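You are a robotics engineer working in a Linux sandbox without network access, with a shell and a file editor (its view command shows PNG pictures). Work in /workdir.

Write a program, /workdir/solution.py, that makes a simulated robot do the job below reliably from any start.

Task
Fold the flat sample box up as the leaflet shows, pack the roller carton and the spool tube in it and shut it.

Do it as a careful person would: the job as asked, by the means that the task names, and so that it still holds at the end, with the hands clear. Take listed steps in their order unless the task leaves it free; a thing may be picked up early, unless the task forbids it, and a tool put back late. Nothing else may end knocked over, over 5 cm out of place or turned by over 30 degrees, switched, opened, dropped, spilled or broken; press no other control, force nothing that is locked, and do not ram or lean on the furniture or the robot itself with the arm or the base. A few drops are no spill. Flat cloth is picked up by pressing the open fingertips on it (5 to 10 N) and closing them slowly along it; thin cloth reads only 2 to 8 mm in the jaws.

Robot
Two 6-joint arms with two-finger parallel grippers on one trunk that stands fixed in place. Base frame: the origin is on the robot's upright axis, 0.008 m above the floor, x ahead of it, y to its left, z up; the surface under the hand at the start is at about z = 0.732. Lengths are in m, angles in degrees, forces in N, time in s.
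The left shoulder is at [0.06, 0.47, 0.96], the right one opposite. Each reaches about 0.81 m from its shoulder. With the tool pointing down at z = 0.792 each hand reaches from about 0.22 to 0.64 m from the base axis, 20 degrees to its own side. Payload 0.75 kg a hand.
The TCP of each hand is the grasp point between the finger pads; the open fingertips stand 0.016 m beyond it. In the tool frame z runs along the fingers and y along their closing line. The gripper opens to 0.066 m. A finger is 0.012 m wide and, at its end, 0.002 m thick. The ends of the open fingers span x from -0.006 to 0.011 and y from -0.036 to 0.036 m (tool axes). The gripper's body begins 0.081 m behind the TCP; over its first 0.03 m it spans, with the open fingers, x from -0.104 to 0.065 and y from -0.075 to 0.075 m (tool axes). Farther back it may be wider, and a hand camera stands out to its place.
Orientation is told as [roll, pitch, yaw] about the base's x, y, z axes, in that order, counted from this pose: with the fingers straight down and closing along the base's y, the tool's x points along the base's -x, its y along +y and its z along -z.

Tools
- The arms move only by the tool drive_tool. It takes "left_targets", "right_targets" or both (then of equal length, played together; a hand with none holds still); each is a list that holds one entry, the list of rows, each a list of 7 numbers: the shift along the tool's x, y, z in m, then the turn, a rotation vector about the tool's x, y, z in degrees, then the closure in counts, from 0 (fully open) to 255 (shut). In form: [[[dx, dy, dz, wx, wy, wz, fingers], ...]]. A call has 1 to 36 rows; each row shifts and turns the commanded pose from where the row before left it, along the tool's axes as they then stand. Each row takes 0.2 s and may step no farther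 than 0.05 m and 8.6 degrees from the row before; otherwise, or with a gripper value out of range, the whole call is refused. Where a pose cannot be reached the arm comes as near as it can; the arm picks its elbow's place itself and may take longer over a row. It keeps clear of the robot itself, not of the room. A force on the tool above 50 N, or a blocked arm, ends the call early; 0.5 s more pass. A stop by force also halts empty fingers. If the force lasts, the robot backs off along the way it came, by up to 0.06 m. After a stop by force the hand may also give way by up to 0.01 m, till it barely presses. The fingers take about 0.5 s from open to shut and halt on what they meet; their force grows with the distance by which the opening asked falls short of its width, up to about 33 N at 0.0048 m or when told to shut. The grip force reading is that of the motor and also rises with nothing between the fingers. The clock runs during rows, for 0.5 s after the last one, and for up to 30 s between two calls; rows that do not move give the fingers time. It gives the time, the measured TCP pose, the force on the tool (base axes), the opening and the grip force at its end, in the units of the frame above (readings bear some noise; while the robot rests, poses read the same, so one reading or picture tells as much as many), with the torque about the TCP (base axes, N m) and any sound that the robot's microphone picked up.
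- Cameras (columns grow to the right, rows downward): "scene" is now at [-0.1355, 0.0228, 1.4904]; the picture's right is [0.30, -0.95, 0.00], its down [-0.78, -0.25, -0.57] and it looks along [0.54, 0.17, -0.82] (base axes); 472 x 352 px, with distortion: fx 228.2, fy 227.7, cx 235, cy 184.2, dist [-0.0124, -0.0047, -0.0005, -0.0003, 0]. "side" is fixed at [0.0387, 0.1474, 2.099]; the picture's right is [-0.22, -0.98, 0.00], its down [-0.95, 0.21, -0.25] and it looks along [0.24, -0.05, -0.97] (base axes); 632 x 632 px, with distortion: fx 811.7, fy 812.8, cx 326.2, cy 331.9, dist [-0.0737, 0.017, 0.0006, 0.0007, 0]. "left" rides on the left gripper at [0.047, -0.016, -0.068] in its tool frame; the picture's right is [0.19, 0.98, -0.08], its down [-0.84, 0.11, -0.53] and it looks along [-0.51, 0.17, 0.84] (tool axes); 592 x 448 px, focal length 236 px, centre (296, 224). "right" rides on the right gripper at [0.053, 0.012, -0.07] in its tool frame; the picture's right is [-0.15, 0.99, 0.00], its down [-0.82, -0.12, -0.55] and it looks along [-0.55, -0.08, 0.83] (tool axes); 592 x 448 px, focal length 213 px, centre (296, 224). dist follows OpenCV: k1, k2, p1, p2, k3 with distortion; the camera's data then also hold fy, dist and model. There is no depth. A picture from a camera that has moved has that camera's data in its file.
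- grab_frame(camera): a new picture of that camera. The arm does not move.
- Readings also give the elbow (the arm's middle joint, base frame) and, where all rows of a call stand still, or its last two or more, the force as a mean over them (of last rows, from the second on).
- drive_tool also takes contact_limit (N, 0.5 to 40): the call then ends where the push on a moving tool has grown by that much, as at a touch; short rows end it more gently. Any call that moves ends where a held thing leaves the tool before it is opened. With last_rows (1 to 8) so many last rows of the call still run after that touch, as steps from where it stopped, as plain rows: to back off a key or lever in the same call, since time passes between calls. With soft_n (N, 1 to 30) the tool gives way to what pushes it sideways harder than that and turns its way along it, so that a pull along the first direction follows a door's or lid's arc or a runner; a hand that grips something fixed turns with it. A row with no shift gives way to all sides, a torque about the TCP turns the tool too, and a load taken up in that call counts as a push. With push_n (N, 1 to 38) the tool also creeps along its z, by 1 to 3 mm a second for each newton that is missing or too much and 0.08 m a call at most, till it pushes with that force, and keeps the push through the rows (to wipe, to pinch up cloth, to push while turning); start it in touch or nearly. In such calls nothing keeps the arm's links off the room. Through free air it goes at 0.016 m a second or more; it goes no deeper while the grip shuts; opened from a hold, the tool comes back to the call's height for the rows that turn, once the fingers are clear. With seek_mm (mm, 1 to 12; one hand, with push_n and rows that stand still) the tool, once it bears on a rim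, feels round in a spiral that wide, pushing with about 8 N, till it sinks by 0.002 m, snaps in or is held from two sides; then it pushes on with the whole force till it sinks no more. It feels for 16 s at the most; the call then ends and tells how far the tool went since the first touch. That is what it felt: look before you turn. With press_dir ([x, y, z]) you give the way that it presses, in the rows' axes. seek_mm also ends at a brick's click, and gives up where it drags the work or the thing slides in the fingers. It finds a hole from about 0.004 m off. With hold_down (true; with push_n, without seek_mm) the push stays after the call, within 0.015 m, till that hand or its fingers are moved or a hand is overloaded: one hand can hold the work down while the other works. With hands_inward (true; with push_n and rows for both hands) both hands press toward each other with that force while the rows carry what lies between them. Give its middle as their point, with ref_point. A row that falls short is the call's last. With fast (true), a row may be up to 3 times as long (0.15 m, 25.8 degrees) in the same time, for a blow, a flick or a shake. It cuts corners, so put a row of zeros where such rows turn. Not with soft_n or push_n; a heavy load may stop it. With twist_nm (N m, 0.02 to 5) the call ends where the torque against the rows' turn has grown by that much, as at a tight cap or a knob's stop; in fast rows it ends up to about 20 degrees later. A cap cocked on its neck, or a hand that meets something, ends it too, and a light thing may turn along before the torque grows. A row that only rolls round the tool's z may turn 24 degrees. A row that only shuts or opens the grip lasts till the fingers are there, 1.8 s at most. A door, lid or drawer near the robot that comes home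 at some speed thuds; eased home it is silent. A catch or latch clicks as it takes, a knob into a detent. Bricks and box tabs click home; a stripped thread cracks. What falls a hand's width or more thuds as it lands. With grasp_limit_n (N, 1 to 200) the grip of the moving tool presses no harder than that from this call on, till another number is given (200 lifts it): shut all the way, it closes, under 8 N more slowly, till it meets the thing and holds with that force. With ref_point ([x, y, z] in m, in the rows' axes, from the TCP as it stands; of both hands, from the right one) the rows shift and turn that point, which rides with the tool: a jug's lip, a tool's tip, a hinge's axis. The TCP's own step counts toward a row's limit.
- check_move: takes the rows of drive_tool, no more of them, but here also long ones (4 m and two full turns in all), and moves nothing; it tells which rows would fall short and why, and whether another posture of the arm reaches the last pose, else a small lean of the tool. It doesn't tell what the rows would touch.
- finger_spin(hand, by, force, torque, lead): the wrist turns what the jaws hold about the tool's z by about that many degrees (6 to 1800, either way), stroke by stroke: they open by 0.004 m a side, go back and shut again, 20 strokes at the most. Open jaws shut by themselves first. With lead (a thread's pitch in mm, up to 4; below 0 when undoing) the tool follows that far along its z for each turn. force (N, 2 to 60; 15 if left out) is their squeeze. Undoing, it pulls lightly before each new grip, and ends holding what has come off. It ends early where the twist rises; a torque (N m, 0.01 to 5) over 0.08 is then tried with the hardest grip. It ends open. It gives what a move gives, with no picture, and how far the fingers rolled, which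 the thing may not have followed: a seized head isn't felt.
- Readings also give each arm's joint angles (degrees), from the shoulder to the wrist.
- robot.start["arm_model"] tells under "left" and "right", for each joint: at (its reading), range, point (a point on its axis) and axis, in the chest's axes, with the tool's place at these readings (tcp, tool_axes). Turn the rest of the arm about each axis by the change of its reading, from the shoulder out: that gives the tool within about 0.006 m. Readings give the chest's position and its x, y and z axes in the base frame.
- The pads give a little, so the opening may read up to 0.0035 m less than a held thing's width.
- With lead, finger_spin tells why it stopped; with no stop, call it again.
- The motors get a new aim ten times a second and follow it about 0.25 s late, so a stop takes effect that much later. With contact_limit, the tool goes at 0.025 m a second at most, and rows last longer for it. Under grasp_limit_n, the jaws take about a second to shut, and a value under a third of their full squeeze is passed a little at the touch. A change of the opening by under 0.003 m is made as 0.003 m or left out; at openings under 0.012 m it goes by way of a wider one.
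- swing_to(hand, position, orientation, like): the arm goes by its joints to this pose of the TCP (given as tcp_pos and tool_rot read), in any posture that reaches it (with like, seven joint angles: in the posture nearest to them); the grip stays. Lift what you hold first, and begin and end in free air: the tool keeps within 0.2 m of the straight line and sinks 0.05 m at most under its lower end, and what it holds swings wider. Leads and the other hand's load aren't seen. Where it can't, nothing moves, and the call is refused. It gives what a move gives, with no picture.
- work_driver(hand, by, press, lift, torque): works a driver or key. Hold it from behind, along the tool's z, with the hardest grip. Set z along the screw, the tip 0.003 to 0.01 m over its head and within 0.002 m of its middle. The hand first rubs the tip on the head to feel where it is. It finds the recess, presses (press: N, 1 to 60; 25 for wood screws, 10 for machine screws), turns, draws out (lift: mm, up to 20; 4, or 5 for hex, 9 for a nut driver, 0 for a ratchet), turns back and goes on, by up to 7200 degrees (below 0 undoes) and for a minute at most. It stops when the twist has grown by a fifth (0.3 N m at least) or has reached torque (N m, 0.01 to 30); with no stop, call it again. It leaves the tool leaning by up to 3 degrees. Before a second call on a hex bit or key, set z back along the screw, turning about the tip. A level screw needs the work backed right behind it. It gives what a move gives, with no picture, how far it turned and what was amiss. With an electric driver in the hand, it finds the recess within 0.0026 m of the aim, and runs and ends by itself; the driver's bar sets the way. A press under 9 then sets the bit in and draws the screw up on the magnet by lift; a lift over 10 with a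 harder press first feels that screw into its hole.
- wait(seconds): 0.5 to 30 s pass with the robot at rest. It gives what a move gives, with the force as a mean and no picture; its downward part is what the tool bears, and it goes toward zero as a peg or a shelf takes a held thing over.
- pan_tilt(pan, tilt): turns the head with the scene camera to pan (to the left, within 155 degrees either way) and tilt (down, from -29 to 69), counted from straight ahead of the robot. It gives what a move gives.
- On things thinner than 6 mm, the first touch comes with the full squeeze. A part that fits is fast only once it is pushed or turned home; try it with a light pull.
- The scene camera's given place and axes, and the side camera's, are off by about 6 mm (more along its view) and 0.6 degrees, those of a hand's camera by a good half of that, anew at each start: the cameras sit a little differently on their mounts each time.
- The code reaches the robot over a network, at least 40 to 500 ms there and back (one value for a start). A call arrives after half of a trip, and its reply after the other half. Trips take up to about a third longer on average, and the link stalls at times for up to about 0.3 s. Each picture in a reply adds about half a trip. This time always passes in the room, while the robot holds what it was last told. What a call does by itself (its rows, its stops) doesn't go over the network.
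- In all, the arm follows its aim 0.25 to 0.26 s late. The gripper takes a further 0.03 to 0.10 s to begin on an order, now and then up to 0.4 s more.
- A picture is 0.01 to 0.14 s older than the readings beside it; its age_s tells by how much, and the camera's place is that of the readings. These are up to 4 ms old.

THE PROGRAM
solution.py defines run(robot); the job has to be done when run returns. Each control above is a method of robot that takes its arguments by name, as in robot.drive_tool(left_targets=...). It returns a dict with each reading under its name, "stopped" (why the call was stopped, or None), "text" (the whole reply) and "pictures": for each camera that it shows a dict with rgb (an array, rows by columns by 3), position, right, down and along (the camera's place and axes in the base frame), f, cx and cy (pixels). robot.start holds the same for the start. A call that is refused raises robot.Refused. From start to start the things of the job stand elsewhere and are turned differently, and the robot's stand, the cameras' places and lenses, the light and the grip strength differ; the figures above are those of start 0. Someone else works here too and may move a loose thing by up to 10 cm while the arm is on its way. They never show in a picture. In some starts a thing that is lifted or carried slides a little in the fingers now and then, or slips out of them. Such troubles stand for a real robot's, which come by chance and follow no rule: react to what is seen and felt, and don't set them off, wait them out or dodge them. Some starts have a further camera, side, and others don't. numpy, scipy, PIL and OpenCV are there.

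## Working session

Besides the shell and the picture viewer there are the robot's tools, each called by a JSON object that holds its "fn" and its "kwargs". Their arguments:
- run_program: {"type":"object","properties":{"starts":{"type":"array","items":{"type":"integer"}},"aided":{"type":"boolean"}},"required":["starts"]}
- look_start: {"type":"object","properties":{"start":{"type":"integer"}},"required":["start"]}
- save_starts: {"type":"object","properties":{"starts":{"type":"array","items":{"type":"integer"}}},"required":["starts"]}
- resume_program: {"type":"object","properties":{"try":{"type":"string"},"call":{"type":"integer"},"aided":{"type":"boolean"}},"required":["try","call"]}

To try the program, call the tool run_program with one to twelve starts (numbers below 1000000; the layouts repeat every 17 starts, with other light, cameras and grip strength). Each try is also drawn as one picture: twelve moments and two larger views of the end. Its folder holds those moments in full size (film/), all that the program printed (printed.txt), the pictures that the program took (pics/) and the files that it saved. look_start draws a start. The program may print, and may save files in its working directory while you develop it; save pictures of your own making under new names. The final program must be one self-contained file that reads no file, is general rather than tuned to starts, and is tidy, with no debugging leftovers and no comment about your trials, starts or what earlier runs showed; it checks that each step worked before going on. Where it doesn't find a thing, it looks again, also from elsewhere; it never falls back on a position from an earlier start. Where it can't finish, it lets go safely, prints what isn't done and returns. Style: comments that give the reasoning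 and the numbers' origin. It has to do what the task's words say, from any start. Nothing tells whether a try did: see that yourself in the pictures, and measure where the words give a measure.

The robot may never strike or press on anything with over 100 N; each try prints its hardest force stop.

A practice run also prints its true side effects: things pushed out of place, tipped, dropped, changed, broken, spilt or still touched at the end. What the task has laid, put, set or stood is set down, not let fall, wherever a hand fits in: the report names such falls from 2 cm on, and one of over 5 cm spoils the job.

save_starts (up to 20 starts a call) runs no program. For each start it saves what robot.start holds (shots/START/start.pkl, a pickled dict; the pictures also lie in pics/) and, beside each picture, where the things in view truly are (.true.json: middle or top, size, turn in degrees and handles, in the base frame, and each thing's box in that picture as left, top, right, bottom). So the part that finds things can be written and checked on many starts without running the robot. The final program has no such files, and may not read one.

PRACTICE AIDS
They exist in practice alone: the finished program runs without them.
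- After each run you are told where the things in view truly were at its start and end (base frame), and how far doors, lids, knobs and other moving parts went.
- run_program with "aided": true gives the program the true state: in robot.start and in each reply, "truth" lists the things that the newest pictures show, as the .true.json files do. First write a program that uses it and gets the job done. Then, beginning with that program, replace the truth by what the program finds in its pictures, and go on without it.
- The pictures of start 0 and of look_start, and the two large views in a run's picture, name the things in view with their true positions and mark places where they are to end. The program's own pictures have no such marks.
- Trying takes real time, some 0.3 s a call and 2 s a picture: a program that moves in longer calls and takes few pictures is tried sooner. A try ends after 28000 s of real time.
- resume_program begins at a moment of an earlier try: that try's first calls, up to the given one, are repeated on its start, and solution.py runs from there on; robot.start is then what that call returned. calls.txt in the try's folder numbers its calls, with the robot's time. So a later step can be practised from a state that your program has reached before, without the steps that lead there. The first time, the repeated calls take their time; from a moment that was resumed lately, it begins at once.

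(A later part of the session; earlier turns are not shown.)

```bash
cd /workdir && python3 t36.py 074_start67 545 552 spool | awk '{print $1,$2,$4,$5,$6}' | uniq -f2; sed -n '134,199p;253,577p' src/f_fold.py
```

```text
545 grab_frame [0.391, 0.044, 0.764],
548 drive_tool [0.392, 0.044, 0.826],
549 drive_tool [0.396, 0.039, 0.827],
550 drive_tool [0.395, 0.04, 0.764],
        self.move(0.05, **{hand: [pose.but(5 * MM * EZ)] + [pose.but(push=press(k * newtons)) for k in (0, 0.3, 0.6, 1)]})

    def lever(self, x, sides):
        """One stroke at a side that lies too flat for a finger to get under it. One finger pins
        the bottom 12 mm from the crease, the other squeezes the side's cut edge, and the hand
        tilts inward, so no net force shoves the light blank."""
        def span(side):
            return (12 + 48 * math.cos(self.est.angle(side) * DEG)) * MM

        def pose(side, flip, along, lean, tilt, width, height=0, inset=12):
            _, at, out, _ = PANELS[side]
            hinge = np.cross(out, EZ)
            axes = rot(tilt * DEG * hinge) @ rot(lean * DEG * out) @ aimed(-EZ, flip * out)
            height += 1.5 + 5 * abs(math.sin(lean * DEG))
            return on_panel(self.est.frames()["bottom"], at / MM - inset * out + along * hinge + height * EZ, axes, width, -flip)

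        def path(_, top, side, *hold):
            return [(pose(side, *hold, tilt, OPEN if tilt < 0 else span(side) - 2 * MM),
                     self.shape(**{side: self.est.angle(side) + max(tilt, 0)})) for tilt in (-3, top / 2, top)]

        def dislike(hand, top, side, flip, along, lean):
            return ((40 - top) / 20 + abs(along) / 500 + abs(lean) / (40 if self.est.angle(side) < 8 else 200)
                    + 0.2 * (hand != self.busy))
        # Tilted by over 40 degrees, the sharp fingertip would dig into the card.
        hand, top, *hold = self.arrange(
            "lever up a side", x, itertools.product(HANDS, (40, 32), sides, FLIPS, (-50, -25, 0, 25, 50), (0, -10, 10, -20, 20)),
            path, ("bottom", *sides), dislike)
        angle, width = self.est.angle(hold[0]), span(hold[0])
        self.take_turn(hand)
        self.travel(hand, pose(*hold, -3.5, OPEN, 18 + 48 * math.sin(angle * DEG), 14))
        self.look(hand)
        # The pinning finger slides while the jaws close, so it presses hard only after that.
        self.bear_down(hand, pose(*hold, -3.5, OPEN, 0, 14), 10)
        self.move(0.05, rest=2, **{hand: pose(*hold, -3.5, width + MM, 0, 13).but(push=press(10))})
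        self.move(0.05, rest=3, **{hand: [pose(*hold, -2, width + MM, 0, 13).but(push=press(n)) for n in (25, 40)]})
        # The edge is lifted by friction, so a stiff crease needs a hard squeeze, and the pin must
        # stand that, short of the 50 N at which the robot stops. Hence the force readings on the way.
        grip, pin = ((15, 33), (21, 39), (26, 42), (19, 42), (30, 43))[self.slips % 5]

        def stroke(tilt, newtons):
            return pose(*hold, tilt, width - (1.5 + 0.1 * tilt) * MM).but(opening=width - 16 * MM, push=press(newtons))
        asked = 40 + (31 - np.clip(self.force[hand][2], 14, 33)) / 0.7
        self.move(0.05, grasp_limit_n=15, **{hand: [stroke(tilt, asked) for tilt in [-2.5] * 7 + [0, 4]]})
        for share, tilts in ((0.6, (6, 8)), (1, (11, 14)), (1, (17, 20))):
            asked += np.clip(pin - np.linalg.norm(self.force[hand]), -8, 8)
            self.move(0.05, grasp_limit_n=15 + share * (grip - 15), **{hand: [stroke(tilt, asked) for tilt in tilts]})
        # From here on the press adds to the squeeze, and would pull the pin along.
        self.move(0.05, rest=12, grasp_limit_n=0.7 * grip,
                  **{hand: [stroke(tilt, asked - tilt + (45 - pin) / 0.7) for tilt in range(24, top + 1, 4)]})
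        # If the jaws have closed as far as they were told, they have slipped off the flat side.
        reached = angle + (14 if angle < 15 and self.est.opening[hand] < width - 13 * MM else top - 5)
        self.move(0.05, **{hand: stroke(20, 14)})
        # The jaws are quicker than the arm, and would drag the blank if the pin were still on it.
        self.move(0.05, grasp_limit_n=HARD, **{hand: [pose(*hold, 15, width - 4 * MM, 4)] * 3 + [pose(*hold, 15, OPEN, 6)]})
        self.withdraw(hand)
        self.est.expect(hold[0], max(KEEPS * reached, angle), 8)
        self.inspect(hand, 0)
        self.slips += self.est.angle(hold[0]) < angle + 5

    def on_side(self, side, flip, along, lean, angle=90, opening=SHUT, place=None):
        """A pinch deep down a side; once the back is up, at its rim, above what may lie in the box."""
        _, at, out, _ = PANELS[side]
        height = 38 if self.est.angle("back") > 25 else 16
        return on_panel(self.shape(place, **{side: angle})[side], at / MM + height * out + along * EY,
                        rz(lean * DEG) @ aimed(-out, flip * EZ), opening)

        raise Stuck("a side does not stay up")

    def holding_down(self, hand, places, work, x=0):
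        """How to stand both open fingertips on the flat card, at one of these places along it,
        clear of the other hand's work. Gives a function for that pose."""
        def pose(y, yaw, lean):
            return on_panel(self.est.frames()["bottom"], (x, y, 1.5 + 5 * abs(math.sin(lean * DEG))),
                            rz(yaw * DEG) @ ry(lean * DEG) @ DOWN, 0.04)
        flat = [n for n in NAMES if all(frames[n][0][2, 2] > 0.98 for _, frames in work)]
        work = [work[0], work[len(work) // 2], work[-1]]
        _, *hold = self.choose(
            "hold the box down", itertools.product([hand], places, range(0, 360, 15), (0, -15, 15, -25, 25, -35, 35)),
            lambda _, *hold: [(pose(*hold), frames) for _, frames in work], flat, [p for p, _ in work],
            lambda _, y, yaw, lean: abs(lean) / 300 + places.index(y) / 10)
        return functools.partial(pose, *hold)

    def bend(self, hand, panel, grips, degrees, stands, x, places, newtons):
        """Pinches a free panel by its faces and turns it about its crease. Each grip is a point
        of the flat blank (mm) and the heading in which the fingers come to it. To gain room,
        the hand may also move a crease below: a stand gives its first and last angle."""
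        def shape(stand, share):
            spans = {**stand, panel: (None, degrees)}
            return self.shape(**{c: b + (1 - share) * ((a or self.est.angle(c)) - b) for c, (a, b) in spans.items()})

        def pose(flip, grip, frames, opening=SHUT):
            """A light pull along the lid keeps that straight."""
            return on_panel(frames[panel], (*grip[:2], 0), aimed(rz(grip[2] * DEG) @ EX, flip * EZ),
                            opening).but(push=-4 * hangs_on(panel, "lid") * frames["lid"][0][:, 1])

        def astride(flip, grip, stand, back):
            axes = pose(flip, grip, shape(stand, 0)).axes
            return Pose(pose(flip, grip, self.shape()).tip - back * axes[:, 2], axes, 0.03)

        def path(_, flip, grip, stand):
            shapes = [shape(stand, share) for share in np.linspace(0, 1, 6)]
            return [(astride(flip, grip, stand, 0.04), self.shape())] + [(pose(flip, grip, s, CARD), s) for s in shapes]

        def dislike(_, flip, grip, stand):
            return 0.18 * stands.index(stand)
        options, holder = list(itertools.product([hand], FLIPS, grips, stands)), other(hand)
        way = self.arrange("bend the " + panel, x, options, path, (panel,), dislike)
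        if self.aim(holder).push.any():
            bearable = self.risk(hand, path(*way), (panel,)) + dislike(*way) + 0.35
            if self.safest(options, path, (panel,), [self.aim(holder)], dislike, bearable)[0] is None:
                self.withdraw(holder, 0.07)
        if not self.aim(holder).push.any():
            down = self.holding_down(holder, places, path(*way))
            self.take_turn(holder)
            self.travel(holder, down().back(0.06))
            self.look(holder)
            self.bear_down(holder, down(), newtons)
        _, *hold, stand = self.choose("bend the " + panel, options, path, (panel,), [self.aim(holder)], dislike)
        self.travel(hand, astride(*hold, stand, 0.04))
        self.look(hand)
        self.move(0.05, **{hand: astride(*hold, stand, 0)})
        self.pinch(hand, pose(*hold, shape(stand, 0)).but())
        self.move(0.06, **{hand: [pose(*hold, shape(stand, share)) for share in np.linspace(0, 1, 13)[1:]]})
        # A crease that is bent back comes forward again by 12 degrees at most.
        eased = {c: (b, a or np.clip(self.est.angle(c), KEEPS * b, b + 12)) for c, (a, b) in stand.items()}
        eased[panel] = (degrees, max(KEEPS * degrees + 3, self.est.angle(panel)))
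        for crease, (_, rest) in eased.items():
            if "side" not in crease:
                self.est.expect(crease, rest - 2, 8 if crease == panel else 5)
        self.call("wait", seconds=6)
        self.move(0.06, **{hand: [pose(*hold, self.shape(**{c: a + k * (b - a) for c, (a, b) in eased.items()}))
                                  for k in np.linspace(0.2, 1, 5)]})
        self.withdraw(hand, opening=0.024)
        self.inspect(hand, 0.6 * PANELS[panel][1][1] / MM)
        self.require(**{panel: KEEPS * degrees - 18})

    def fold_ears(self, end):
        hand, way, places = ("left", 1, (-190, -220)) if end == "front" else ("right", -1, (150, 140))
        self.bring(self.station(MIDWAY), 3)
        for s, tag in SIDES:
            grips = [(s * 116, way * 105, (s > 0) * 180 + s * way * slant) for slant in (-10, 0, 15, 30)]
            stands = [{}, {"side" + tag: (85, 85)}, {"side" + tag: (95, 88)}]
            if self.est.angle(end + " ear" + tag) < KEEPS * EAR_BEND - 18:
                self.bend(hand, end + " ear" + tag, grips, EAR_BEND, stands, MIDWAY, places, 12)
        self.withdraw(other(hand))

    def hold_far_side(self, options, work, touched, dislike, last, tip=(0, 0)):
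        """The right hand takes the box to where the left one's work has room, and keeps clear of
        that work's last pose. Gives its pose for any angle of the side."""
        place = functools.partial(self.best_place, FAR, options, work, touched, dislike, 0.2)
        _, hold, _ = self.take_side(["side+"], ["right"], place(right=self.on_side("side+", -1, -20, -30)), 90, [last], (-40, -20), tip)
        self.slide("right", place(right=self.aim("right")))
        return hold

    def raise_front(self):
        """The right hand tips the blank by its far side, so that one finger of the left hand gets
        under the inner wall's edge. That finger walks the whole front up, close to the held side."""
        edge, tip = PANELS["inner"][3][:, 1].max() / MM - 2, (-160, 6)

        def shape(wall, roll, tilt):
            return self.shape(front=wall, top=0.6 * roll, inner=0.4 * roll)

        def pose(flip, x, heading, wall, roll, tilt):
            R, t = folded({"front": wall * DEG, "top": 0.6 * roll * DEG, "inner": 0.4 * roll * DEG})["inner"]
            # Until the panel is steeper than the finger, its edge rides on the finger's face.
            # The tip stays 6 mm over the bench, on which it would jam.
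            slope = max(wall + roll, 90 - tilt) * DEG
            rim = R @ [x, edge, -1.5] + t / MM
            point = rim - min(27, (rim[2] - 4.5) / math.sin(slope)) * rx(slope) @ EY
            axes = rz(heading * DEG) @ rx(-tilt * DEG) @ aimed(-EZ, flip * EY)
            # Of the roll's two creases, the one that gives first stays the softer one. That must be
            # the lower one, so the finger pushes near it and drags the wall straight.
            push = R @ ([0, np.interp(roll, (25, 50), (0, 7)), 11] if wall > 90 else [0, min(wall / 15 - 3, 0), min(wall / 8, 3)])
            frame = self.est.frames()["bottom"]
            return on_panel(frame, point, axes, 0.056 if wall < 15 else 0.036, flip).but(push=frame[0] @ push)

        def stages():
            wall, roll = max(self.est.angle("front"), 9), max(self.rolled(), 8)
            later = [(20, 12, 45), (35, 15, 45), (50, 15, 45), (65, 15, 40), (80, 15, 35), (90, 20, 30),
                     (92, 35, 30), (92, 50, 28), (92, 70, 25)]
            return [(wall, roll, 45)] + [(w, max(r, roll), tilt) for w, r, tilt in later if w > wall]

        def work(_, *grip):
            return [(pose(*grip, *s), shape(*s)) for s in stages()[:1] + stages()[::-3][::-1]]

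        def dislike(_, flip, x, heading):
            return (60 - x) / 50 + abs(heading) / 100
        options = list(itertools.product(["left"], FLIPS, (60, 45, 30), (0, -20, 20)))
        touched = ("bottom", "front", "top", "inner", "front ear+", "front ear-")
        hold = self.hold_far_side(options, work, touched, dislike, pose(1, 60, 0, *stages()[-1]), tip)
        _, *grip = self.choose("raise the front wall", options, work, touched, [self.aim("right")], dislike)
        outward = self.est.box_pose()[1][:, 1]
        self.travel("left", pose(*grip, *stages()[0]).but(0.035 * outward + 0.02 * EZ))
        self.look(*HANDS)
        first, *path = [pose(*grip, *s) for s in stages()]
        self.move(0.04, left=first.but(0.035 * outward), right=self.tipped(hold(90), tip[0], tip[1] * (self.est.angle("front") < 9)))
        self.move(0.03, left=first.but())
        self.move(0.03, left=first, right=[hold(92), hold(92).but(push=press(25))])
        for crease, angle in (("front", 50), ("top", 20), ("inner", 6)):
            self.est.expect(crease, angle, 8)
        self.move(0.05, rest=10, left=path, right=[hold(92).but(push=press(25) - [0.5, 0.5, 0] * p.push) for p in path])
        self.move(0.06, left=[p.but() for p in path[::-1][:7]], right=hold(90).but(push=press(10)))
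        self.withdraw("left")
        self.withdraw("right", 0.06, 0.04)
        self.est.expect("side+", KEEPS * OVERBEND, 3)
        self.take_turn("left")
        self.inspect("left", 40)
        self.require(front=30)

    def raise_back(self):
        """The left hand tips the box forward, so that the right one can take the flap by its
        faces. A push would fold the lid's crease, the weaker one. So the flap is pulled up and
        over, and bent back a little: both keep the lid straight."""
        def shape(back, lid, flap):
            return self.shape(back=back, lid=lid, flap=flap)

        def pose(flip, slant, x, back, lid, flap, pull=0):
            frames = shape(back, lid, flap)
            return on_panel(frames["flap"], (x, -280, 0), aimed(rz(slant * DEG) @ EY, flip * EZ),
                            SHUT).but(push=-pull * frames["lid"][0][:, 1])

        def astride(*grip):
            """Where the flap is once the box is tipped. The lid then sags by 3 degrees."""
            back, lid, flap = map(self.est.angle, ("back", "lid", "flap"))
            return self.tipped(pose(*grip, back + tip[1] / 6, lid, flap), *tip).but(opening=0.06)
        # The flap has to be 0.1 m high for the hand's rail to clear the bench.
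        tip = (74, min(self.est.angle("back") * 0.6 + self.est.angle("lid") * 0.45 - 18, 0))
        rise = [(21, 8, -10, 6), (28, 10, -13, 12), (42, 10, -14, 11), (60, 10, -14, 9), (75, 10, -14, 8), (92, 16, -14, 9)]
        fall = [(80, 8, 0, 2), (68, 5, 0, 0), (56, 3, 0, 0)]

        def work(_, *grip):
            return [(p, shape(*rise[0][:3])) for p in (astride(*grip).back(0.045), astride(*grip))] + [
                (pose(*grip, *s), shape(*s[:3])) for s in rise]

        def dislike(_, flip, slant, x):
            return abs(slant) / 200 + abs(x) / 100
        options, touched = list(itertools.product(["right"], FLIPS, (0, -10, -20, -30), (0, -20, -40))), ("lid", "flap")
        goal = self.best_place(FAR, options, work, touched, dislike, 0.1, left=self.on_side("side-", -1, 0, 0))
        _, hold, goal = self.take_side(["side-"], ["left"], goal, places=(0, 20), tip=tip)
        self.slide("left", goal)
        _, *grip = self.choose("raise the back", options, work, touched, (), dislike)
        down = self.holding_down("left", (-10, 10), work("right", *grip), 0.75 * grip[2])
        self.travel("right", astride(*grip).back(0.045))
        self.look(*HANDS)
        self.move(0.04, rest=2, left=[self.tipped(hold(90), tip[0], k * tip[1]) for k in (0.5, 1)])
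        self.move(0.04, right=astride(*grip))
        self.pinch("right", astride(*grip).but(opening=0.02))
        self.withdraw("left", 0.07, 0.03)
        self.travel("left", down().back(0.1))
        rise = [s for s in rise if s[0] > self.est.angle("back")] or rise[-1:]
        self.move(0.06, left=down().back(0.035))
        self.move(0.04, left=down().but(5 * MM * EZ), right=pose(*grip, *rise[0][:3]))
        self.bear_down("left", down(), 33)
        for crease, angle in (("back", 46), ("lid", 6), ("flap", 0)):
            self.est.expect(crease, angle, 8)
        path = [pose(*grip, *s) for s in rise]
        self.move(0.05, right=path, left=[down().but(push=press(33) - [0.5, 0.5, 0] * p.push) for p in path])
        for _, tag in SIDES:
            self.est.expect("back ear" + tag, 87, 4)
        self.call("wait", seconds=20)
        self.move(0.06, right=[pose(*grip, *s) for s in fall], left=down().but(push=press(30)))
        self.withdraw("right", opening=0.03)
        self.take_turn("right")
        self.inspect("right", -100)
        self.require(back=25)

    def bend_wing(self, s, degrees, stands):
        grips = [(s * 106, y, 90 + s * slant) for slant in (25, 35, 45, 60) for y in (-228, -205)]
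        self.bend("right", "wing+" if s > 0 else "wing-", grips, degrees, stands, FAR, (10, 25), 28)

    def fold_wings(self):
        """Wings and flap are bent only a little past square: their spring holds the lid shut."""
        for s, tag in SIDES:
            if self.est.angle("wing" + tag) < KEEPS * WING_BEND - 18:
                self.bend_wing(s, WING_BEND, [{}, {"back": (None, 55)}])
        if self.est.angle("flap") < KEEPS * 93 - 18:
            self.bend("right", "flap", [(1.1 * slant, -280, 90 + slant) for slant in (0, -20, -30, -40, -50)], 93,
                      [{"back": (None, a), "lid": (None, 0)} for a in (50, 45, 40, 35, 30)], FAR, (10, 25), 28)
        self.withdraw("left", 0.08)
        self.bring(np.array([FAR, 0, -5 * DEG]), 2.5)
        self.press_front()

    def on_inner_wall(self, wall, roll, axes, opening, finger, x=0):
        """One fingertip on the outside of the inner wall, 8 mm short of its tab's edge, with the
        front wall at one angle and the two creases above it at another, taken together."""
        R, t = folded({"front": wall * DEG, "top": roll * DEG / 2, "inner": roll * DEG / 2})["inner"]
        point = R @ [x, 170, -1.5] + t / MM
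        push = R[:, 2] * (1.5 + roll / 20) if roll <= 90 else (0, (roll - 90) / 25, -8)
        frame = self.est.frames()["bottom"]
        return on_panel(frame, point, axes, opening, finger).but(push=frame[0] @ push)

    def roll_front(self):
        """While a side leans outward, its ear sticks up and jams the inner wall. So the right
        hand holds the far side upright, and the left one's spare finger pushes the near side in."""
        hand, x = "left", -53 - 4 * min(self.misses, 2)

        def pose(flip, wall, roll, heading, dip, lean, opening):
            """One finger on the inner wall; the other lies toward this heading, and dips."""
            closing = rz(heading * DEG) @ ry(dip * DEG) @ EX
            along = rot(lean * DEG * closing) @ rz(heading * DEG) @ ry(dip * DEG) @ -EZ
            if opening is None:
                opening = (86 + x) / math.cos(dip * DEG) * MM
            return self.on_inner_wall(wall, roll, aimed(along, flip * closing), opening, -flip, x)

        def stages():
            """Up to where the inner wall lies level, 10 mm over the ears; there the side is pushed
            in. Then down, and round till the spare finger stands outside the front wall."""
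            wall, roll = self.est.angle("front"), min(self.rolled(), 120)
            dips = np.arctan(np.array([21.5, 14, 7, 2]) / (86 + x)) / DEG       # that keep it 10 mm down the side
            later = [((wall + 88) / 2, (roll + 60) / 2, 180, 18, 18, OPEN), (88, 60, 180, 24, 15, OPEN),
                     (88, 72, 180, 26, 10, OPEN), (88, 86, 180, dips[0], 10, OPEN), (88, 86, 180, dips[0], 10, None),
                     (88, 103, 180, dips[1], 5, None), (88, 120, 180, dips[2], 0, None), (88, 135, 180, dips[3], 0, None),
                     (88, 135, 180, 0, 0, OPEN), (88, 135, 150, -4, 0, OPEN), (88, 135, 120, -8, 0, OPEN),
                     (88, 135, 90, -12, 0, OPEN), (90, 135, 90, -12, 0, 0.047), (90, 150, 90, -12, 0, 0.039)]
            return [(max(wall - 22, 18), roll - 8, 180, 8, 15, OPEN)] + [(w + r - max(r, roll), max(r, roll), *rest) for w, r, *rest in later]

        def work(_, flip):
            return [(pose(flip, *s), self.shape(front=s[0], top=s[1] / 2, inner=s[1] / 2)) for s in stages()[::2]]
        options = list(itertools.product([hand], FLIPS))
        touched = ("bottom", "front", "top", "inner", "front ear+", "front ear-", "side-")
        hold = self.hold_far_side(options, work, touched, None, pose(1, *stages()[-1]))
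        self.move(0.05, right=hold(89).but(push=press(14)))
        self.est.expect("front", self.est.angle("front") - 3, 9)      # the far ear may have come down on it
        _, flip = self.choose("roll the front wall", options, work, touched, [self.aim("right")])
        outward = self.est.box_pose()[1][:, 1]
        self.travel(hand, pose(flip, *stages()[0]).back(0.025).but(0.012 * outward))
        self.look("scene", "right", hand)
        path = [pose(flip, *s) for s in stages()]
        path[0] = path[0].but(np.interp(self.est.angle("front"), (25, 45), (0.014, 0)) * outward)
        for crease, angle in (("front", 50), ("top", 55), ("inner", max(self.est.angle("inner"), 22))):
            self.est.expect(crease, angle, 8)
        self.move(0.04, rest=2, left=path[:5])
        if self.lag(hand)[2] > 0.009:
            self.misses += 1
            raise Stuck("the spare finger has come down on the near side")
        # Too high, the spare finger would pass over the side; too low, the ears would stay caught.
        level = [p.but(np.clip(-self.lag(hand)[2], -0.008, 0.005) * EZ, push=p.push) for p in path[4:6]]
        self.move(0.04, rest=7, left=level[:1] * 2 + level[1:])
        self.move(0.04, rest=2, left=path[6:])
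        if self.lag(hand)[2] > 0.014:
            raise Stuck("an ear is in the way of the inner wall")
        self.est.expect("inner", 50, 8)
        # The hand leans, so that the squeeze lifts the inner wall's tabs over the bottom to their
        # slots. Each squeeze softens the crease that resists this.
        home = pose(flip, 90, 180, 90, -12, 0, 0.017)
        self.sounds.clear()
        for _ in range(4):
            self.move(0.02, rest=12, grasp_limit_n=HARD, left=home.but(0.012 * EZ, SHUT))
            if self.est.opening[hand] < 2.4 * CARD:          # wall, ear and inner wall make three layers
                self.est.expect("front", 30, 15)
                raise Stuck("the fingers have missed the front wall")
            self.move(0.02, right=hold(91).but(push=press(14)))
            for grip, newtons in ((12, 15), (12, 30), (12, 45), (8, 40), (5, 25)):
                self.move(0.02, rest=3, grasp_limit_n=grip, left=home.but(0.005 * EZ, SHUT, press(newtons)))
                if "".join(self.sounds).count("click") > 1:
                    break
            if "click" in "".join(self.sounds):
                self.set_locked()
                break
            self.move(0.02, rest=4, grasp_limit_n=HARD, left=[home.but(0.008 * EZ, 0.03), pose(flip, 90, 158, 90, -12, 0, 0.033)])
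        self.withdraw(hand, 0.07, 0.03)
        self.withdraw("right", 0.06, 0.03)
        self.take_turn(hand)
        self.inspect(hand, 30)
        self.require(front=80)

    def set_locked(self):
        self.locked = ("front", "top", "inner", "side+", "side-", "front ear+", "front ear-")
        for crease in self.locked:
            self.est.expect(crease, 89.5, 2)

    def lock_front(self):
        if self.est.angle("front") < 36:
            self.raise_front()
        if self.est.angle("front") < 80:
            self.bring(self.station(MIDWAY), 4)
            self.roll_front()
        self.press_front()

    def press_front(self):
        """Presses on the rolled wall's top, so that the tabs are fully home."""
        def pose(_, flip, lean):
            return on_panel(self.est.frames()["bottom"], (0, 70.8, 50), rx(lean * DEG) @ aimed(-EZ, flip * EX), 0.05)
        self.take_turn("left")
        way = self.choose("press the front wall", itertools.product(["left"], FLIPS, (0, -10)),
                          lambda *way: [(pose(*way), self.shape())], NAMES, dislike=lambda _, flip, lean: -lean / 50)
        self.travel("left", pose(*way).but(0.03 * EZ))
        self.look("left")
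        self.move(0.03, rest=10, left=[pose(*way).but(push=press(newtons)) for newtons in (0, 15, 35)])
        self.withdraw("left")
        self.set_locked()
```

```bash
cd /workdir && for f in runs/0[4-7]*/out.txt; do n=$(sed -n '/STEP 12/,$p' $f | grep -c "hold the box down"); [ $n -gt 0 ] && echo $f $n; done; f=$(for f in runs/0[4-7]*/out.txt; do sed -n '/STEP 12/,$p' $f | grep -q "hold the box down" && echo $f; done | tail -1); sed -n '/STEP 12/,$p' $f | grep -v "^   fit" | grep -A6 "hold the box down" | head -12 | cut -c1-140; grep -n "agreed\|side\"" src/b_vision.py; awk 'length>125' src/*.py | wc -l; awk 'length>120' src/*.py | wc -l
```

```text
runs/050_start10/out.txt 1
runs/050_start24/out.txt 2
runs/050_start26/out.txt 2
runs/059_start10/out.txt 1
runs/059_start35/out.txt 1
  plan hold the box down left 10 90 15 |  0s
443 dr t1218 L b[-0.1 27.4 60.3] e[-0.1 -1.5 0.4] F[-3.9 0.6 -0.0] w39.8   
445 dr t1222 L b[10.6 11.1 21.0] e[10.6 -2.2 19.1] F[-1.4 0.8 40.9] w39.8 box [330 42 746] -34 t0  
  plan bend the wing+ right 1 (106, -205, 115) {'back': (None, 75), 'lid': (None, 0)} |  0s
446 dr t1226 R b[91.3 -98.4 152.3] e[0.8 0.9 1.1] F[0.4 0.6 1.2] w29.9   
449 dr t1230 R b[86.5 -109.1 111.1] e[-1.0 -0.5 -0.8] F[-0.1 6.5 -0.9] w29.9   
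450 dr t1232 R b[89.5 -108.6 111.3] e[2.0 0.1 -0.7] F[1.2 6.1 -0.1] w1.8  back=43 wing+=78 
95:        for camera in ("scene", "side"):
314:        self.agreed = (which, agree, on_card)
20
33
```

```bash
cd /workdir && cat src/b_vision.py
```

```text
# ---------------------------------------------------------------- pictures

class Picture:
    """One camera picture with its lens. The pose is the given one until it is corrected."""

    def __init__(self, camera, data):
        self.camera = camera
        self.rgb = cv2.GaussianBlur(data["rgb"].astype(np.float32), (0, 0), 0.8)
        self.size = np.array(self.rgb.shape[1::-1])
        self.focal = np.array([data["f"], data.get("fy", data["f"])])
        self.centre = np.array([data["cx"], data["cy"]]) - 0.5
        self.dist = np.array(data.get("dist", np.zeros(5)), float)
        u, _, v = np.linalg.svd(np.array([data["right"], data["down"], data["along"]]).T)
        self.given = (np.array(data["position"], float), u @ v)
        self.eye, self.axes = self.given
        red, blue = self.rgb[..., 0], self.rgb[..., 2]
        self.warmth = (red - blue) / (red + blue + 12)     # hardly changed by shade
        self.brown = (red - 0.8 * blue) / 25               # linear, so that blur does not shift an edge
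        self.light = np.log(self.rgb.sum(-1) + 20)

    def project(self, points):
        d = (points - self.eye) @ self.axes
        xy = d[..., :2] / np.maximum(d[..., 2:], 1e-3)
        if self.dist.any():
            k1, k2, p1, p2, k3 = self.dist
            x, y = xy[..., 0], xy[..., 1]
            r2 = np.minimum(x * x + y * y, 3.0)
            k = 1 + r2 * (k1 + r2 * (k2 + r2 * k3))
            xy = np.stack([x * k + 2 * p1 * x * y + p2 * (r2 + 2 * x * x),
                           y * k + p1 * (r2 + 2 * y * y) + 2 * p2 * x * y], -1)
        return xy * self.focal + self.centre

    def shows(self, points, margin=2):
        uv = self.project(points)
        ahead = (points - self.eye) @ self.axes[:, 2] > 0.015
        return ahead & (uv > margin).all(-1) & (uv < self.size - 1 - margin).all(-1)

    def rays(self, uv):
        lens = np.array([[self.focal[0], 0, self.centre[0]], [0, self.focal[1], self.centre[1]], [0, 0, 1]])
        xy = cv2.undistortPoints(uv[:, None].astype(float), lens, self.dist)[:, 0]
        return np.c_[xy, np.ones(len(xy))] @ self.axes.T


def sample(image, uv):
    return map_coordinates(image, [uv[..., 1], uv[..., 0]], order=1, mode="nearest")


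def card_hits(frames, eye, rays):
    """For each panel and ray, the multiple of the ray at which it meets the panel (or inf)."""
    hits = np.full((len(NAMES), len(rays)), np.inf)
    for number, name in enumerate(NAMES):
        R, t = frames[name]
        o, d = (eye - t) @ R, rays @ R
        k = -o[2] / np.where(abs(d[:, 2]) < 1e-9, 1e-9, d[:, 2])
        meets = (k > 0) & (panel_at(o[0] + k * d[:, 0], o[1] + k * d[:, 1]) == number)
        hits[number, meets] = k[meets]
    return hits


def solid_hits(solids, eye, rays):
    """The multiple of each ray at which it first enters one of the (planes, margin) solids."""
    first = np.full(len(rays), np.inf)
    for planes, margin in solids:
        gap = planes[:, :3] @ eye + planes[:, 3] - margin
        if gap.max() < 0:
            continue                   # the eye is inside this one
        rate = rays @ planes[:, :3].T
        k = -gap / np.where(abs(rate) < 1e-12, 1e-12, rate)
        enter = np.where(rate < 0, k, 0).max(1)
        leave = np.where(rate >= 0, k, np.inf).min(1)
        first = np.where(enter < leave, np.minimum(first, enter), first)
    return first


DECK = solid(brick((-300, 170), (-600, 600), (790, 833)))     # seen in the head camera


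# ---------------------------------------------------------------- the estimate

class Estimate:
    """One Kalman filter over all that the pictures can tell: the arms' errors, the cameras'
    mounts, the box's pose and its crease angles. The blank itself is the calibration target."""

    def __init__(self, start):
        # Spreads follow the robot's description: some degrees in the wrist, some mm in the rest.
        arm = np.r_[np.array([1, 1, 1, 2.5, 2.5, 2.5, 0.5, 0.7, 1.2, 1.2, 0.7]) * DEG,
                    [6 * MM] * 3, [0.5 * DEG] * 2]
        blocks = {"box": [0.02, 0.02, 0.012, 1e-4, 1e-4, 5 * DEG], "creases": [1e-4] * len(CREASES)}
        for hand in HANDS:
            blocks[hand + " arm"] = arm
            blocks[hand + " rest"] = self.REST
            blocks[hand] = [3 * MM, 3 * MM, 7 * MM] + [0.4 * DEG] * 3
        for camera in ("scene", "side"):
            blocks[camera] = [6 * MM, 6 * MM, 12 * MM] + [0.7 * DEG] * 3
        ends = np.cumsum([len(b) for b in blocks.values()])
        self.at = {k: np.arange(e - len(b), e) for (k, b), e in zip(blocks.items(), ends)}
        self.at.update({c: self.at["creases"][i] for i, c in enumerate(CREASES)}, place=self.at["box"][[0, 1, 5]])
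        self.x = np.zeros(ends[-1])
        self.x[self.at["box"][:3]] = 0.4, 0, 0.74      # somewhere ahead, at about the bench's told height
        self.P = np.diag(np.concatenate(list(blocks.values())) ** 2)
        self.card_warmth = {}
        self.joints, self.opening, self.mount = {}, {}, {}
        self.take_readings(start)
        for hand in HANDS:
            tip, R = forward(hand, self.joints[hand])[:2]
            eye, axes = Picture(hand, start["pictures"][hand]).given
            self.mount[hand] = ((eye - tip) @ R, R.T @ axes)

    # What the fitted arm model leaves unexplained at any one pose.
    REST = np.array([1.0 * MM] * 3 + [0.25 * DEG] * 3)

    def take_readings(self, reply):
        for hand in HANDS:
            R = Rotation.from_euler("xyz", reply[hand + "_tool_rot"], degrees=True).as_matrix() @ DOWN
            self.move_arm(hand, inverse(hand, reply[hand + "_tcp_pos"] + TIP * R[:, 2], R))
            self.opening[hand] = reply[hand + "_gripper_width"]

    def move_arm(self, hand, q):
        """The unexplained rest belongs to a posture, so it fades as the joints turn."""
        keep = math.exp(-np.linalg.norm(wrap(q - self.joints.get(hand, q))) / (60 * DEG))
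        i = self.at[hand + " rest"]
        self.x[i] *= keep
        self.P[i] *= keep
        self.P[:, i] *= keep
        self.P[i, i] += (1 - keep ** 2) * self.REST ** 2
        self.joints[hand] = q

    def hand_pose(self, hand, q=None, slopes=False):
        """Where the fingertips truly are at these joint readings."""
        q = self.joints[hand] if q is None else q
        a, rest = self.x[self.at[hand + " arm"]], self.x[self.at[hand + " rest"]]
        load = weight_torques(hand, q)
        true = q + a[:6] + np.r_[0, a[6:11]] * load
        tip, R = forward(hand, true)[:2]
        lean, arm = rot([a[14], a[15], 0]), tip - SHOULDER[hand]
        pose = (SHOULDER[hand] + lean @ arm + a[11:14] + rest[:3], rot(rest[3:]) @ lean @ R)
        if not slopes:
            return pose
        J, A = jacobian(hand, true), np.zeros((6, len(self.x)))
        A[:, self.at[hand + " arm"]] = np.c_[J, (J * load)[:, 1:], np.eye(6)[:, :3],
                                             np.r_[np.cross(EX, arm), EX], np.r_[np.cross(EY, arm), EY]]
        A[:, self.at[hand + " rest"]] = np.eye(6)
        return (*pose, A)

    def joints_for(self, hand, tip, R, rounds=3):
        """The joint readings at which the fingertips truly have this pose."""
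        aim, axes = np.array(tip, float), R
        for _ in range(rounds):
            p, Q = self.hand_pose(hand, inverse(hand, aim, axes))
            aim, axes = aim + np.clip(tip - p, -0.03, 0.03), R @ Q.T @ axes
        return inverse(hand, aim, axes)

    def place_camera(self, pic):
        """Corrects the picture's pose; returns that pose's slopes by the state."""
        A = np.zeros((6, len(self.x)))
        eye, axes = pic.given
        if pic.camera in HANDS:
            tip, R, A = self.hand_pose(pic.camera, slopes=True)
            offset, turn = self.mount[pic.camera]
            eye, axes = tip + R @ offset, R @ turn
            A[:3] += np.cross(A[3:].T, eye - tip).T
        i = self.at[pic.camera]
        pic.eye, pic.axes = eye + axes @ self.x[i[:3]], axes @ rot(self.x[i[3:]])
        A[:3, i[:3]] = A[3:, i[3:]] = axes
        return A

    def box_pose(self):
        b = self.x[self.at["box"]]
        return b[:3], rot([b[3], b[4], 0]) @ rz(b[5])

    def angles(self):
        return dict(zip(CREASES, self.x[self.at["creases"]]))

    def angle(self, crease):
        return self.x[self.at[crease]] / DEG

    def doubt(self, crease):
        return math.sqrt(self.P[self.at[crease], self.at[crease]]) / DEG

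    def frames(self):
        return folded(self.angles(), *self.box_pose())

    def reset(self, i, value, spread):
        self.x[i] = value
        self.P[i] = 0
        self.P[:, i] = 0
        self.P[i, i] = np.square(spread)

    def expect(self, crease, degrees, spread):
        self.reset(self.at[crease], degrees * DEG, spread * DEG)

    def loosen_box(self, doubt=2.5):
        """Any touch may have shifted the box, by about so many mm, and bent creases creep."""
        i, creases = self.at["place"], self.at["creases"]
        self.P[i, i] += np.square([doubt * MM, doubt * MM, 0.8 * math.sqrt(doubt) * DEG])
        floor = np.where(self.x[creases] > 4 * DEG, 2.5 * DEG, 0.8 * DEG) ** 2
        self.P[creases, creases] = np.maximum(self.P[creases, creases], floor)

    def robot_solids(self, camera):
        solids = [(DECK, 0.01)]
        for hand in HANDS:
            tip, R = self.hand_pose(hand)
            # Of its own hand, a camera sees only the fingers.
            count, margin = (4, 1.5 * MM) if hand == camera else (None, 6 * MM)
            solids += [(solid(tip + part @ R.T), margin) for part in hand_parts(self.opening[hand])[:count]]
            points = forward(hand, self.joints[hand])[3]
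            cube = brick(*[(-40, 40)] * 3)
            solids += [(solid(np.vstack([points[k] + cube, points[k + 1] + cube])), 0) for k in (1, 2)]
        return solids

    def outline(self, pic, frames, which):
        """The chosen edge samples as this camera sees them: place, way along and way out.
        Where the cut face is turned to the camera, the outline is the card's far rim."""
        R = np.array([frames[n][0] for n in NAMES])[EDGE_PANEL[which]]
        t = np.array([frames[n][1] for n in NAMES])[EDGE_PANEL[which]]
        p = t + np.einsum("nij,nj->ni", R, EDGE_POINT[which])
        out, face = np.einsum("nij,nj->ni", R, EDGE_NORMAL[which]), R[:, :, 2]
        view = pic.eye - p
        rim = -np.sign((view * face).sum(1) * (view * out).sum(1))
        p = p + rim[:, None] * face * CARD / 2
        along = np.cross(face, out)
        across = unit(np.cross(along, pic.eye - p) + 1e-12)
        across *= np.where((across * out).sum(1) < 0, -1, 1)[:, None]
        return p, along, across

    def visible_edges(self, pic, frames, solids, which):
        """Those of the edge samples that are in plain view, and whether card lies behind them."""
        bend = np.array([frames[c][0][:, 2] @ frames[PANELS[c][0]][0][:, 2] for c in CREASES] + [0])
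        which = which[bend[EDGE_CREASE[which]] < math.cos(35 * DEG)]
        p, _, across = self.outline(pic, frames, which)
        rays = p - pic.eye
        far = np.linalg.norm(rays, axis=1)
        beside = across * (3 * far / pic.focal[0])[:, None]
        seen = pic.shows(p, 4)
        for shift in (-beside, beside):
            hits = card_hits(frames, pic.eye, rays + shift)
            hits[EDGE_PANEL[which], np.arange(len(which))] = np.inf
            seen &= hits.min(0) > 1 - (5 * MM + 6 * far / pic.focal[0]) / far
            seen &= solid_hits(solids, pic.eye, rays + shift) > 1
        on_card = np.isfinite(hits.min(0))
        return which[seen], on_card[seen]

    def card_mask(self, pic):
        """1 on card, 0 elsewhere. The bench is 0.19 to 0.38 less warm than the card under any
        light, the black hands and the white leaflet lie between, the yellow carton far above."""
        card = self.card_warmth.get(pic.camera)
        low, high = (0.085, 0.5) if card is None else (card - 0.12, card + 0.22)
        return np.clip(np.minimum(pic.warmth - low, high - pic.warmth) / 0.06 + 0.5, 0, 1)

    def edge_strength(self, pic, mask, uv, normal, steps, on_card):
        """How much like the expected edge the picture is, at these steps along each normal."""
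        at = uv[:, None] + steps[None, :, None] * normal[:, None]

        def across(image, pixels):
            return sample(image, at - pixels * normal[:, None]), sample(image, at + pixels * normal[:, None])
        inside, outside = across(mask, 2.0)
        warm = np.subtract(*across(pic.brown, 1.0))
        shade = np.subtract(*across(pic.light, 1.0))
        # Before the white leaflet, card is no browner, but it is much darker.
        dark = np.subtract(*across(pic.rgb[..., 2], 1.0)) / -30 * (np.subtract(*across(pic.light, 2.5)) < -0.2)
        free = inside * (1 - 0.8 * outside) * np.maximum(warm, dark).clip(0)
        return np.where(on_card[:, None], inside * outside * abs(shade) / 0.1, free)

    def fit(self, pic):
        """Draws the model's edges onto those of the picture. The measurements are trusted more
        from round to round, and each is sought only as far off as the estimate is unsure."""
        x0, information = self.x.copy(), np.linalg.inv(self.P)
        P, mask = self.P, self.card_mask(pic)
        for turn, slack in enumerate((40, 20, 10, 5, 2, 0, 0)):
            A = self.place_camera(pic)
            frames = self.frames()
            if turn in (0, 2, 4):
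                which, on_card = self.visible_edges(pic, frames, self.robot_solids(pic.camera),
                                                    np.arange(len(EDGE_PANEL)))
                if len(which) < 10:
                    self.x = x0
                    return 0.0, 0
            p, along, across = self.outline(pic, frames, which)
            uv = pic.project(p)
            slope = np.stack([(pic.project(p + 1e-5 * e) - uv) / 1e-5 for e in np.eye(3)], -1)
            normal = unit(np.einsum("nij,nj->ni", slope, along)[:, ::-1] * [1, -1] + 1e-9)
            normal *= np.sign(np.einsum("ni,nij,nj->n", normal, slope, across))[:, None]
            g = np.einsum("ni,nij->nj", normal, slope)
            J = -np.c_[g, np.cross(p - pic.eye, g)] @ A
            J[:, self.at["box"]] = np.c_[g, np.cross(p - frames["bottom"][1], g)]
            for k, crease in enumerate(CREASES):
                (R, t), (_, at, out, _) = frames[crease], PANELS[crease]
                J[:, self.at[crease]] = (np.cross(p - t - R @ at, g) @ R @ np.cross(out, EZ)
                                         * HANGS[EDGE_PANEL[which], k])
            own = np.hypot(0.5, 0.4 * MM * np.linalg.norm(g, axis=1)) * np.where(on_card, 1.6, 1)
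            unsure = np.minimum(np.sqrt(((J @ P) * J).sum(1) + 4 * own ** 2), 25)
            steps = np.arange(-1, 1.001, 1 / 50) * max(2.5 * unsure.max(), 8)
            strength = self.edge_strength(pic, mask, uv, normal, steps, on_card)
            peak = (strength >= np.roll(strength, 1, 1)) & (strength > np.roll(strength, -1, 1))
            score = np.minimum(strength, 1) * peak * np.exp(-0.5 * (steps / (1.5 * unsure[:, None])) ** 2)
            best = score[:, 1:-1].argmax(1) + 1
            a, b, c = (strength[np.arange(len(best)), best + k] for k in (-1, 0, 1))
            miss = steps[best] + (steps[1] - steps[0]) * np.clip(
                0.5 * (a - c) / np.minimum(a - 2 * b + c, -1e-6), -1, 1)
            found = (b > 0.35) & (abs(miss) < 3 * unsure)
            trust = found * np.minimum(b, 1) / ((2.5 * own) ** 2 + slack ** 2)
            change = np.zeros(len(x0))
            for shrink in (1, 0.6, 0.35):
                scale = np.maximum(shrink * unsure, 1.5 * own)
                w = trust / (1 + ((miss - J @ change) / scale) ** 2) ** 2
                P = np.linalg.inv(information + (J.T * w) @ J)
                change = P @ (J.T @ (w * miss) + information @ (x0 - self.x))
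            self.x = self.x + change
        agree = found & (abs(miss - J @ change) < 3 * own)
        self.P = (P + P.T) / 2
        self.place_camera(pic)
        self.agreed = (which, agree, on_card)
        free = agree & ~on_card
        if free.sum() > 40 and pic.camera not in self.card_warmth:
            self.card_warmth[pic.camera] = float(np.median(sample(pic.warmth, (uv - 4 * normal)[free])))
        return free.sum() / max((~on_card).sum(), 1), (~on_card).sum()

    def fit_fingers(self, pic):
        """The open fingers' outline in their own camera tells how that sits on its bracket."""
        i = self.at[pic.camera]
        offset, turn = self.mount[pic.camera]
        share = np.linspace(0.12, 0.88, 8)[:, None]
        ends = [finger_end(side, self.opening[pic.camera]) for side in (1, -1)]
        rims = [(e[a] + share * (e[b] - e[a]), e[b] - e[a], e.mean(0))
                for e in ends for a, b in ((0, 2), (0, 4), (3, 7))]
        p, along, middle = (np.vstack([np.broadcast_to(r[k], (8, 3)) for r in rims]) for k in range(3))

        def seen(m, points):
            pic.eye, pic.axes = offset + turn @ m[:3], turn @ rot(m[3:])
            return pic.project(points)
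        uv = seen(self.x[i], p)
        normal = unit((seen(self.x[i], p + 0.01 * along) - uv)[:, ::-1] * [1, -1])
        normal *= np.sign(((uv - seen(self.x[i], middle)) * normal).sum(1))[:, None]
        red = np.log(pic.rgb[..., 0] + 10)

        def step_up(at, n):
            return sample(red, at + 1.5 * n) - sample(red, at - 1.5 * n)
        # The bracket may be 10 mm off, which is many pixels this near: search before fitting.
        tries = np.random.default_rng(0).multivariate_normal(self.x[i], 1.5 * self.P[np.ix_(i, i)], 3000)
        m = max(tries, key=lambda m: np.clip(step_up(seen(m, p), 2 * normal), 0, 0.5).sum())
        for reach in (6, 3, 2):
            uv, steps = seen(m, p), np.arange(-reach, reach, 0.1)
            rise = step_up(uv[:, None] + steps[:, None] * normal[:, None], normal[:, None])
            rise *= sample(pic.rgb[..., 0], uv[:, None] + steps[:, None] * normal[:, None]) + 10
            miss = steps[rise.argmax(1)]
            w = (rise.max(1) > 25) / (1 + (2 * miss / reach) ** 2) ** 2 / 1.5 ** 2
            J = np.zeros((len(p), len(self.x)))
            J[:, i] = np.array([((seen(m + 1e-5 * e, p) - uv) * normal).sum(1) / 1e-5 for e in np.eye(6)]).T
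            P = np.linalg.inv(np.linalg.inv(self.P) + (J.T * w) @ J)
            x = self.x + P @ J.T @ (w * (miss + J[:, i] @ (m - self.x[i])))
            m = x[i]
        good = ((rise.max(1) > 25) & (abs(miss) < 1.2)).reshape(2, -1).mean(1).min() > 0.6
        if good:
            self.x, self.P = x, (P + P.T) / 2
        self.place_camera(pic)
        return good

    def attach(self, pic):
        """A hand's picture carries that arm's newest reading in its camera's place."""
        if pic.camera in HANDS:
            offset, turn = self.mount[pic.camera]
            R = pic.given[1] @ turn.T
            self.move_arm(pic.camera, inverse(pic.camera, pic.given[0] - R @ offset, R))
        self.place_camera(pic)
```

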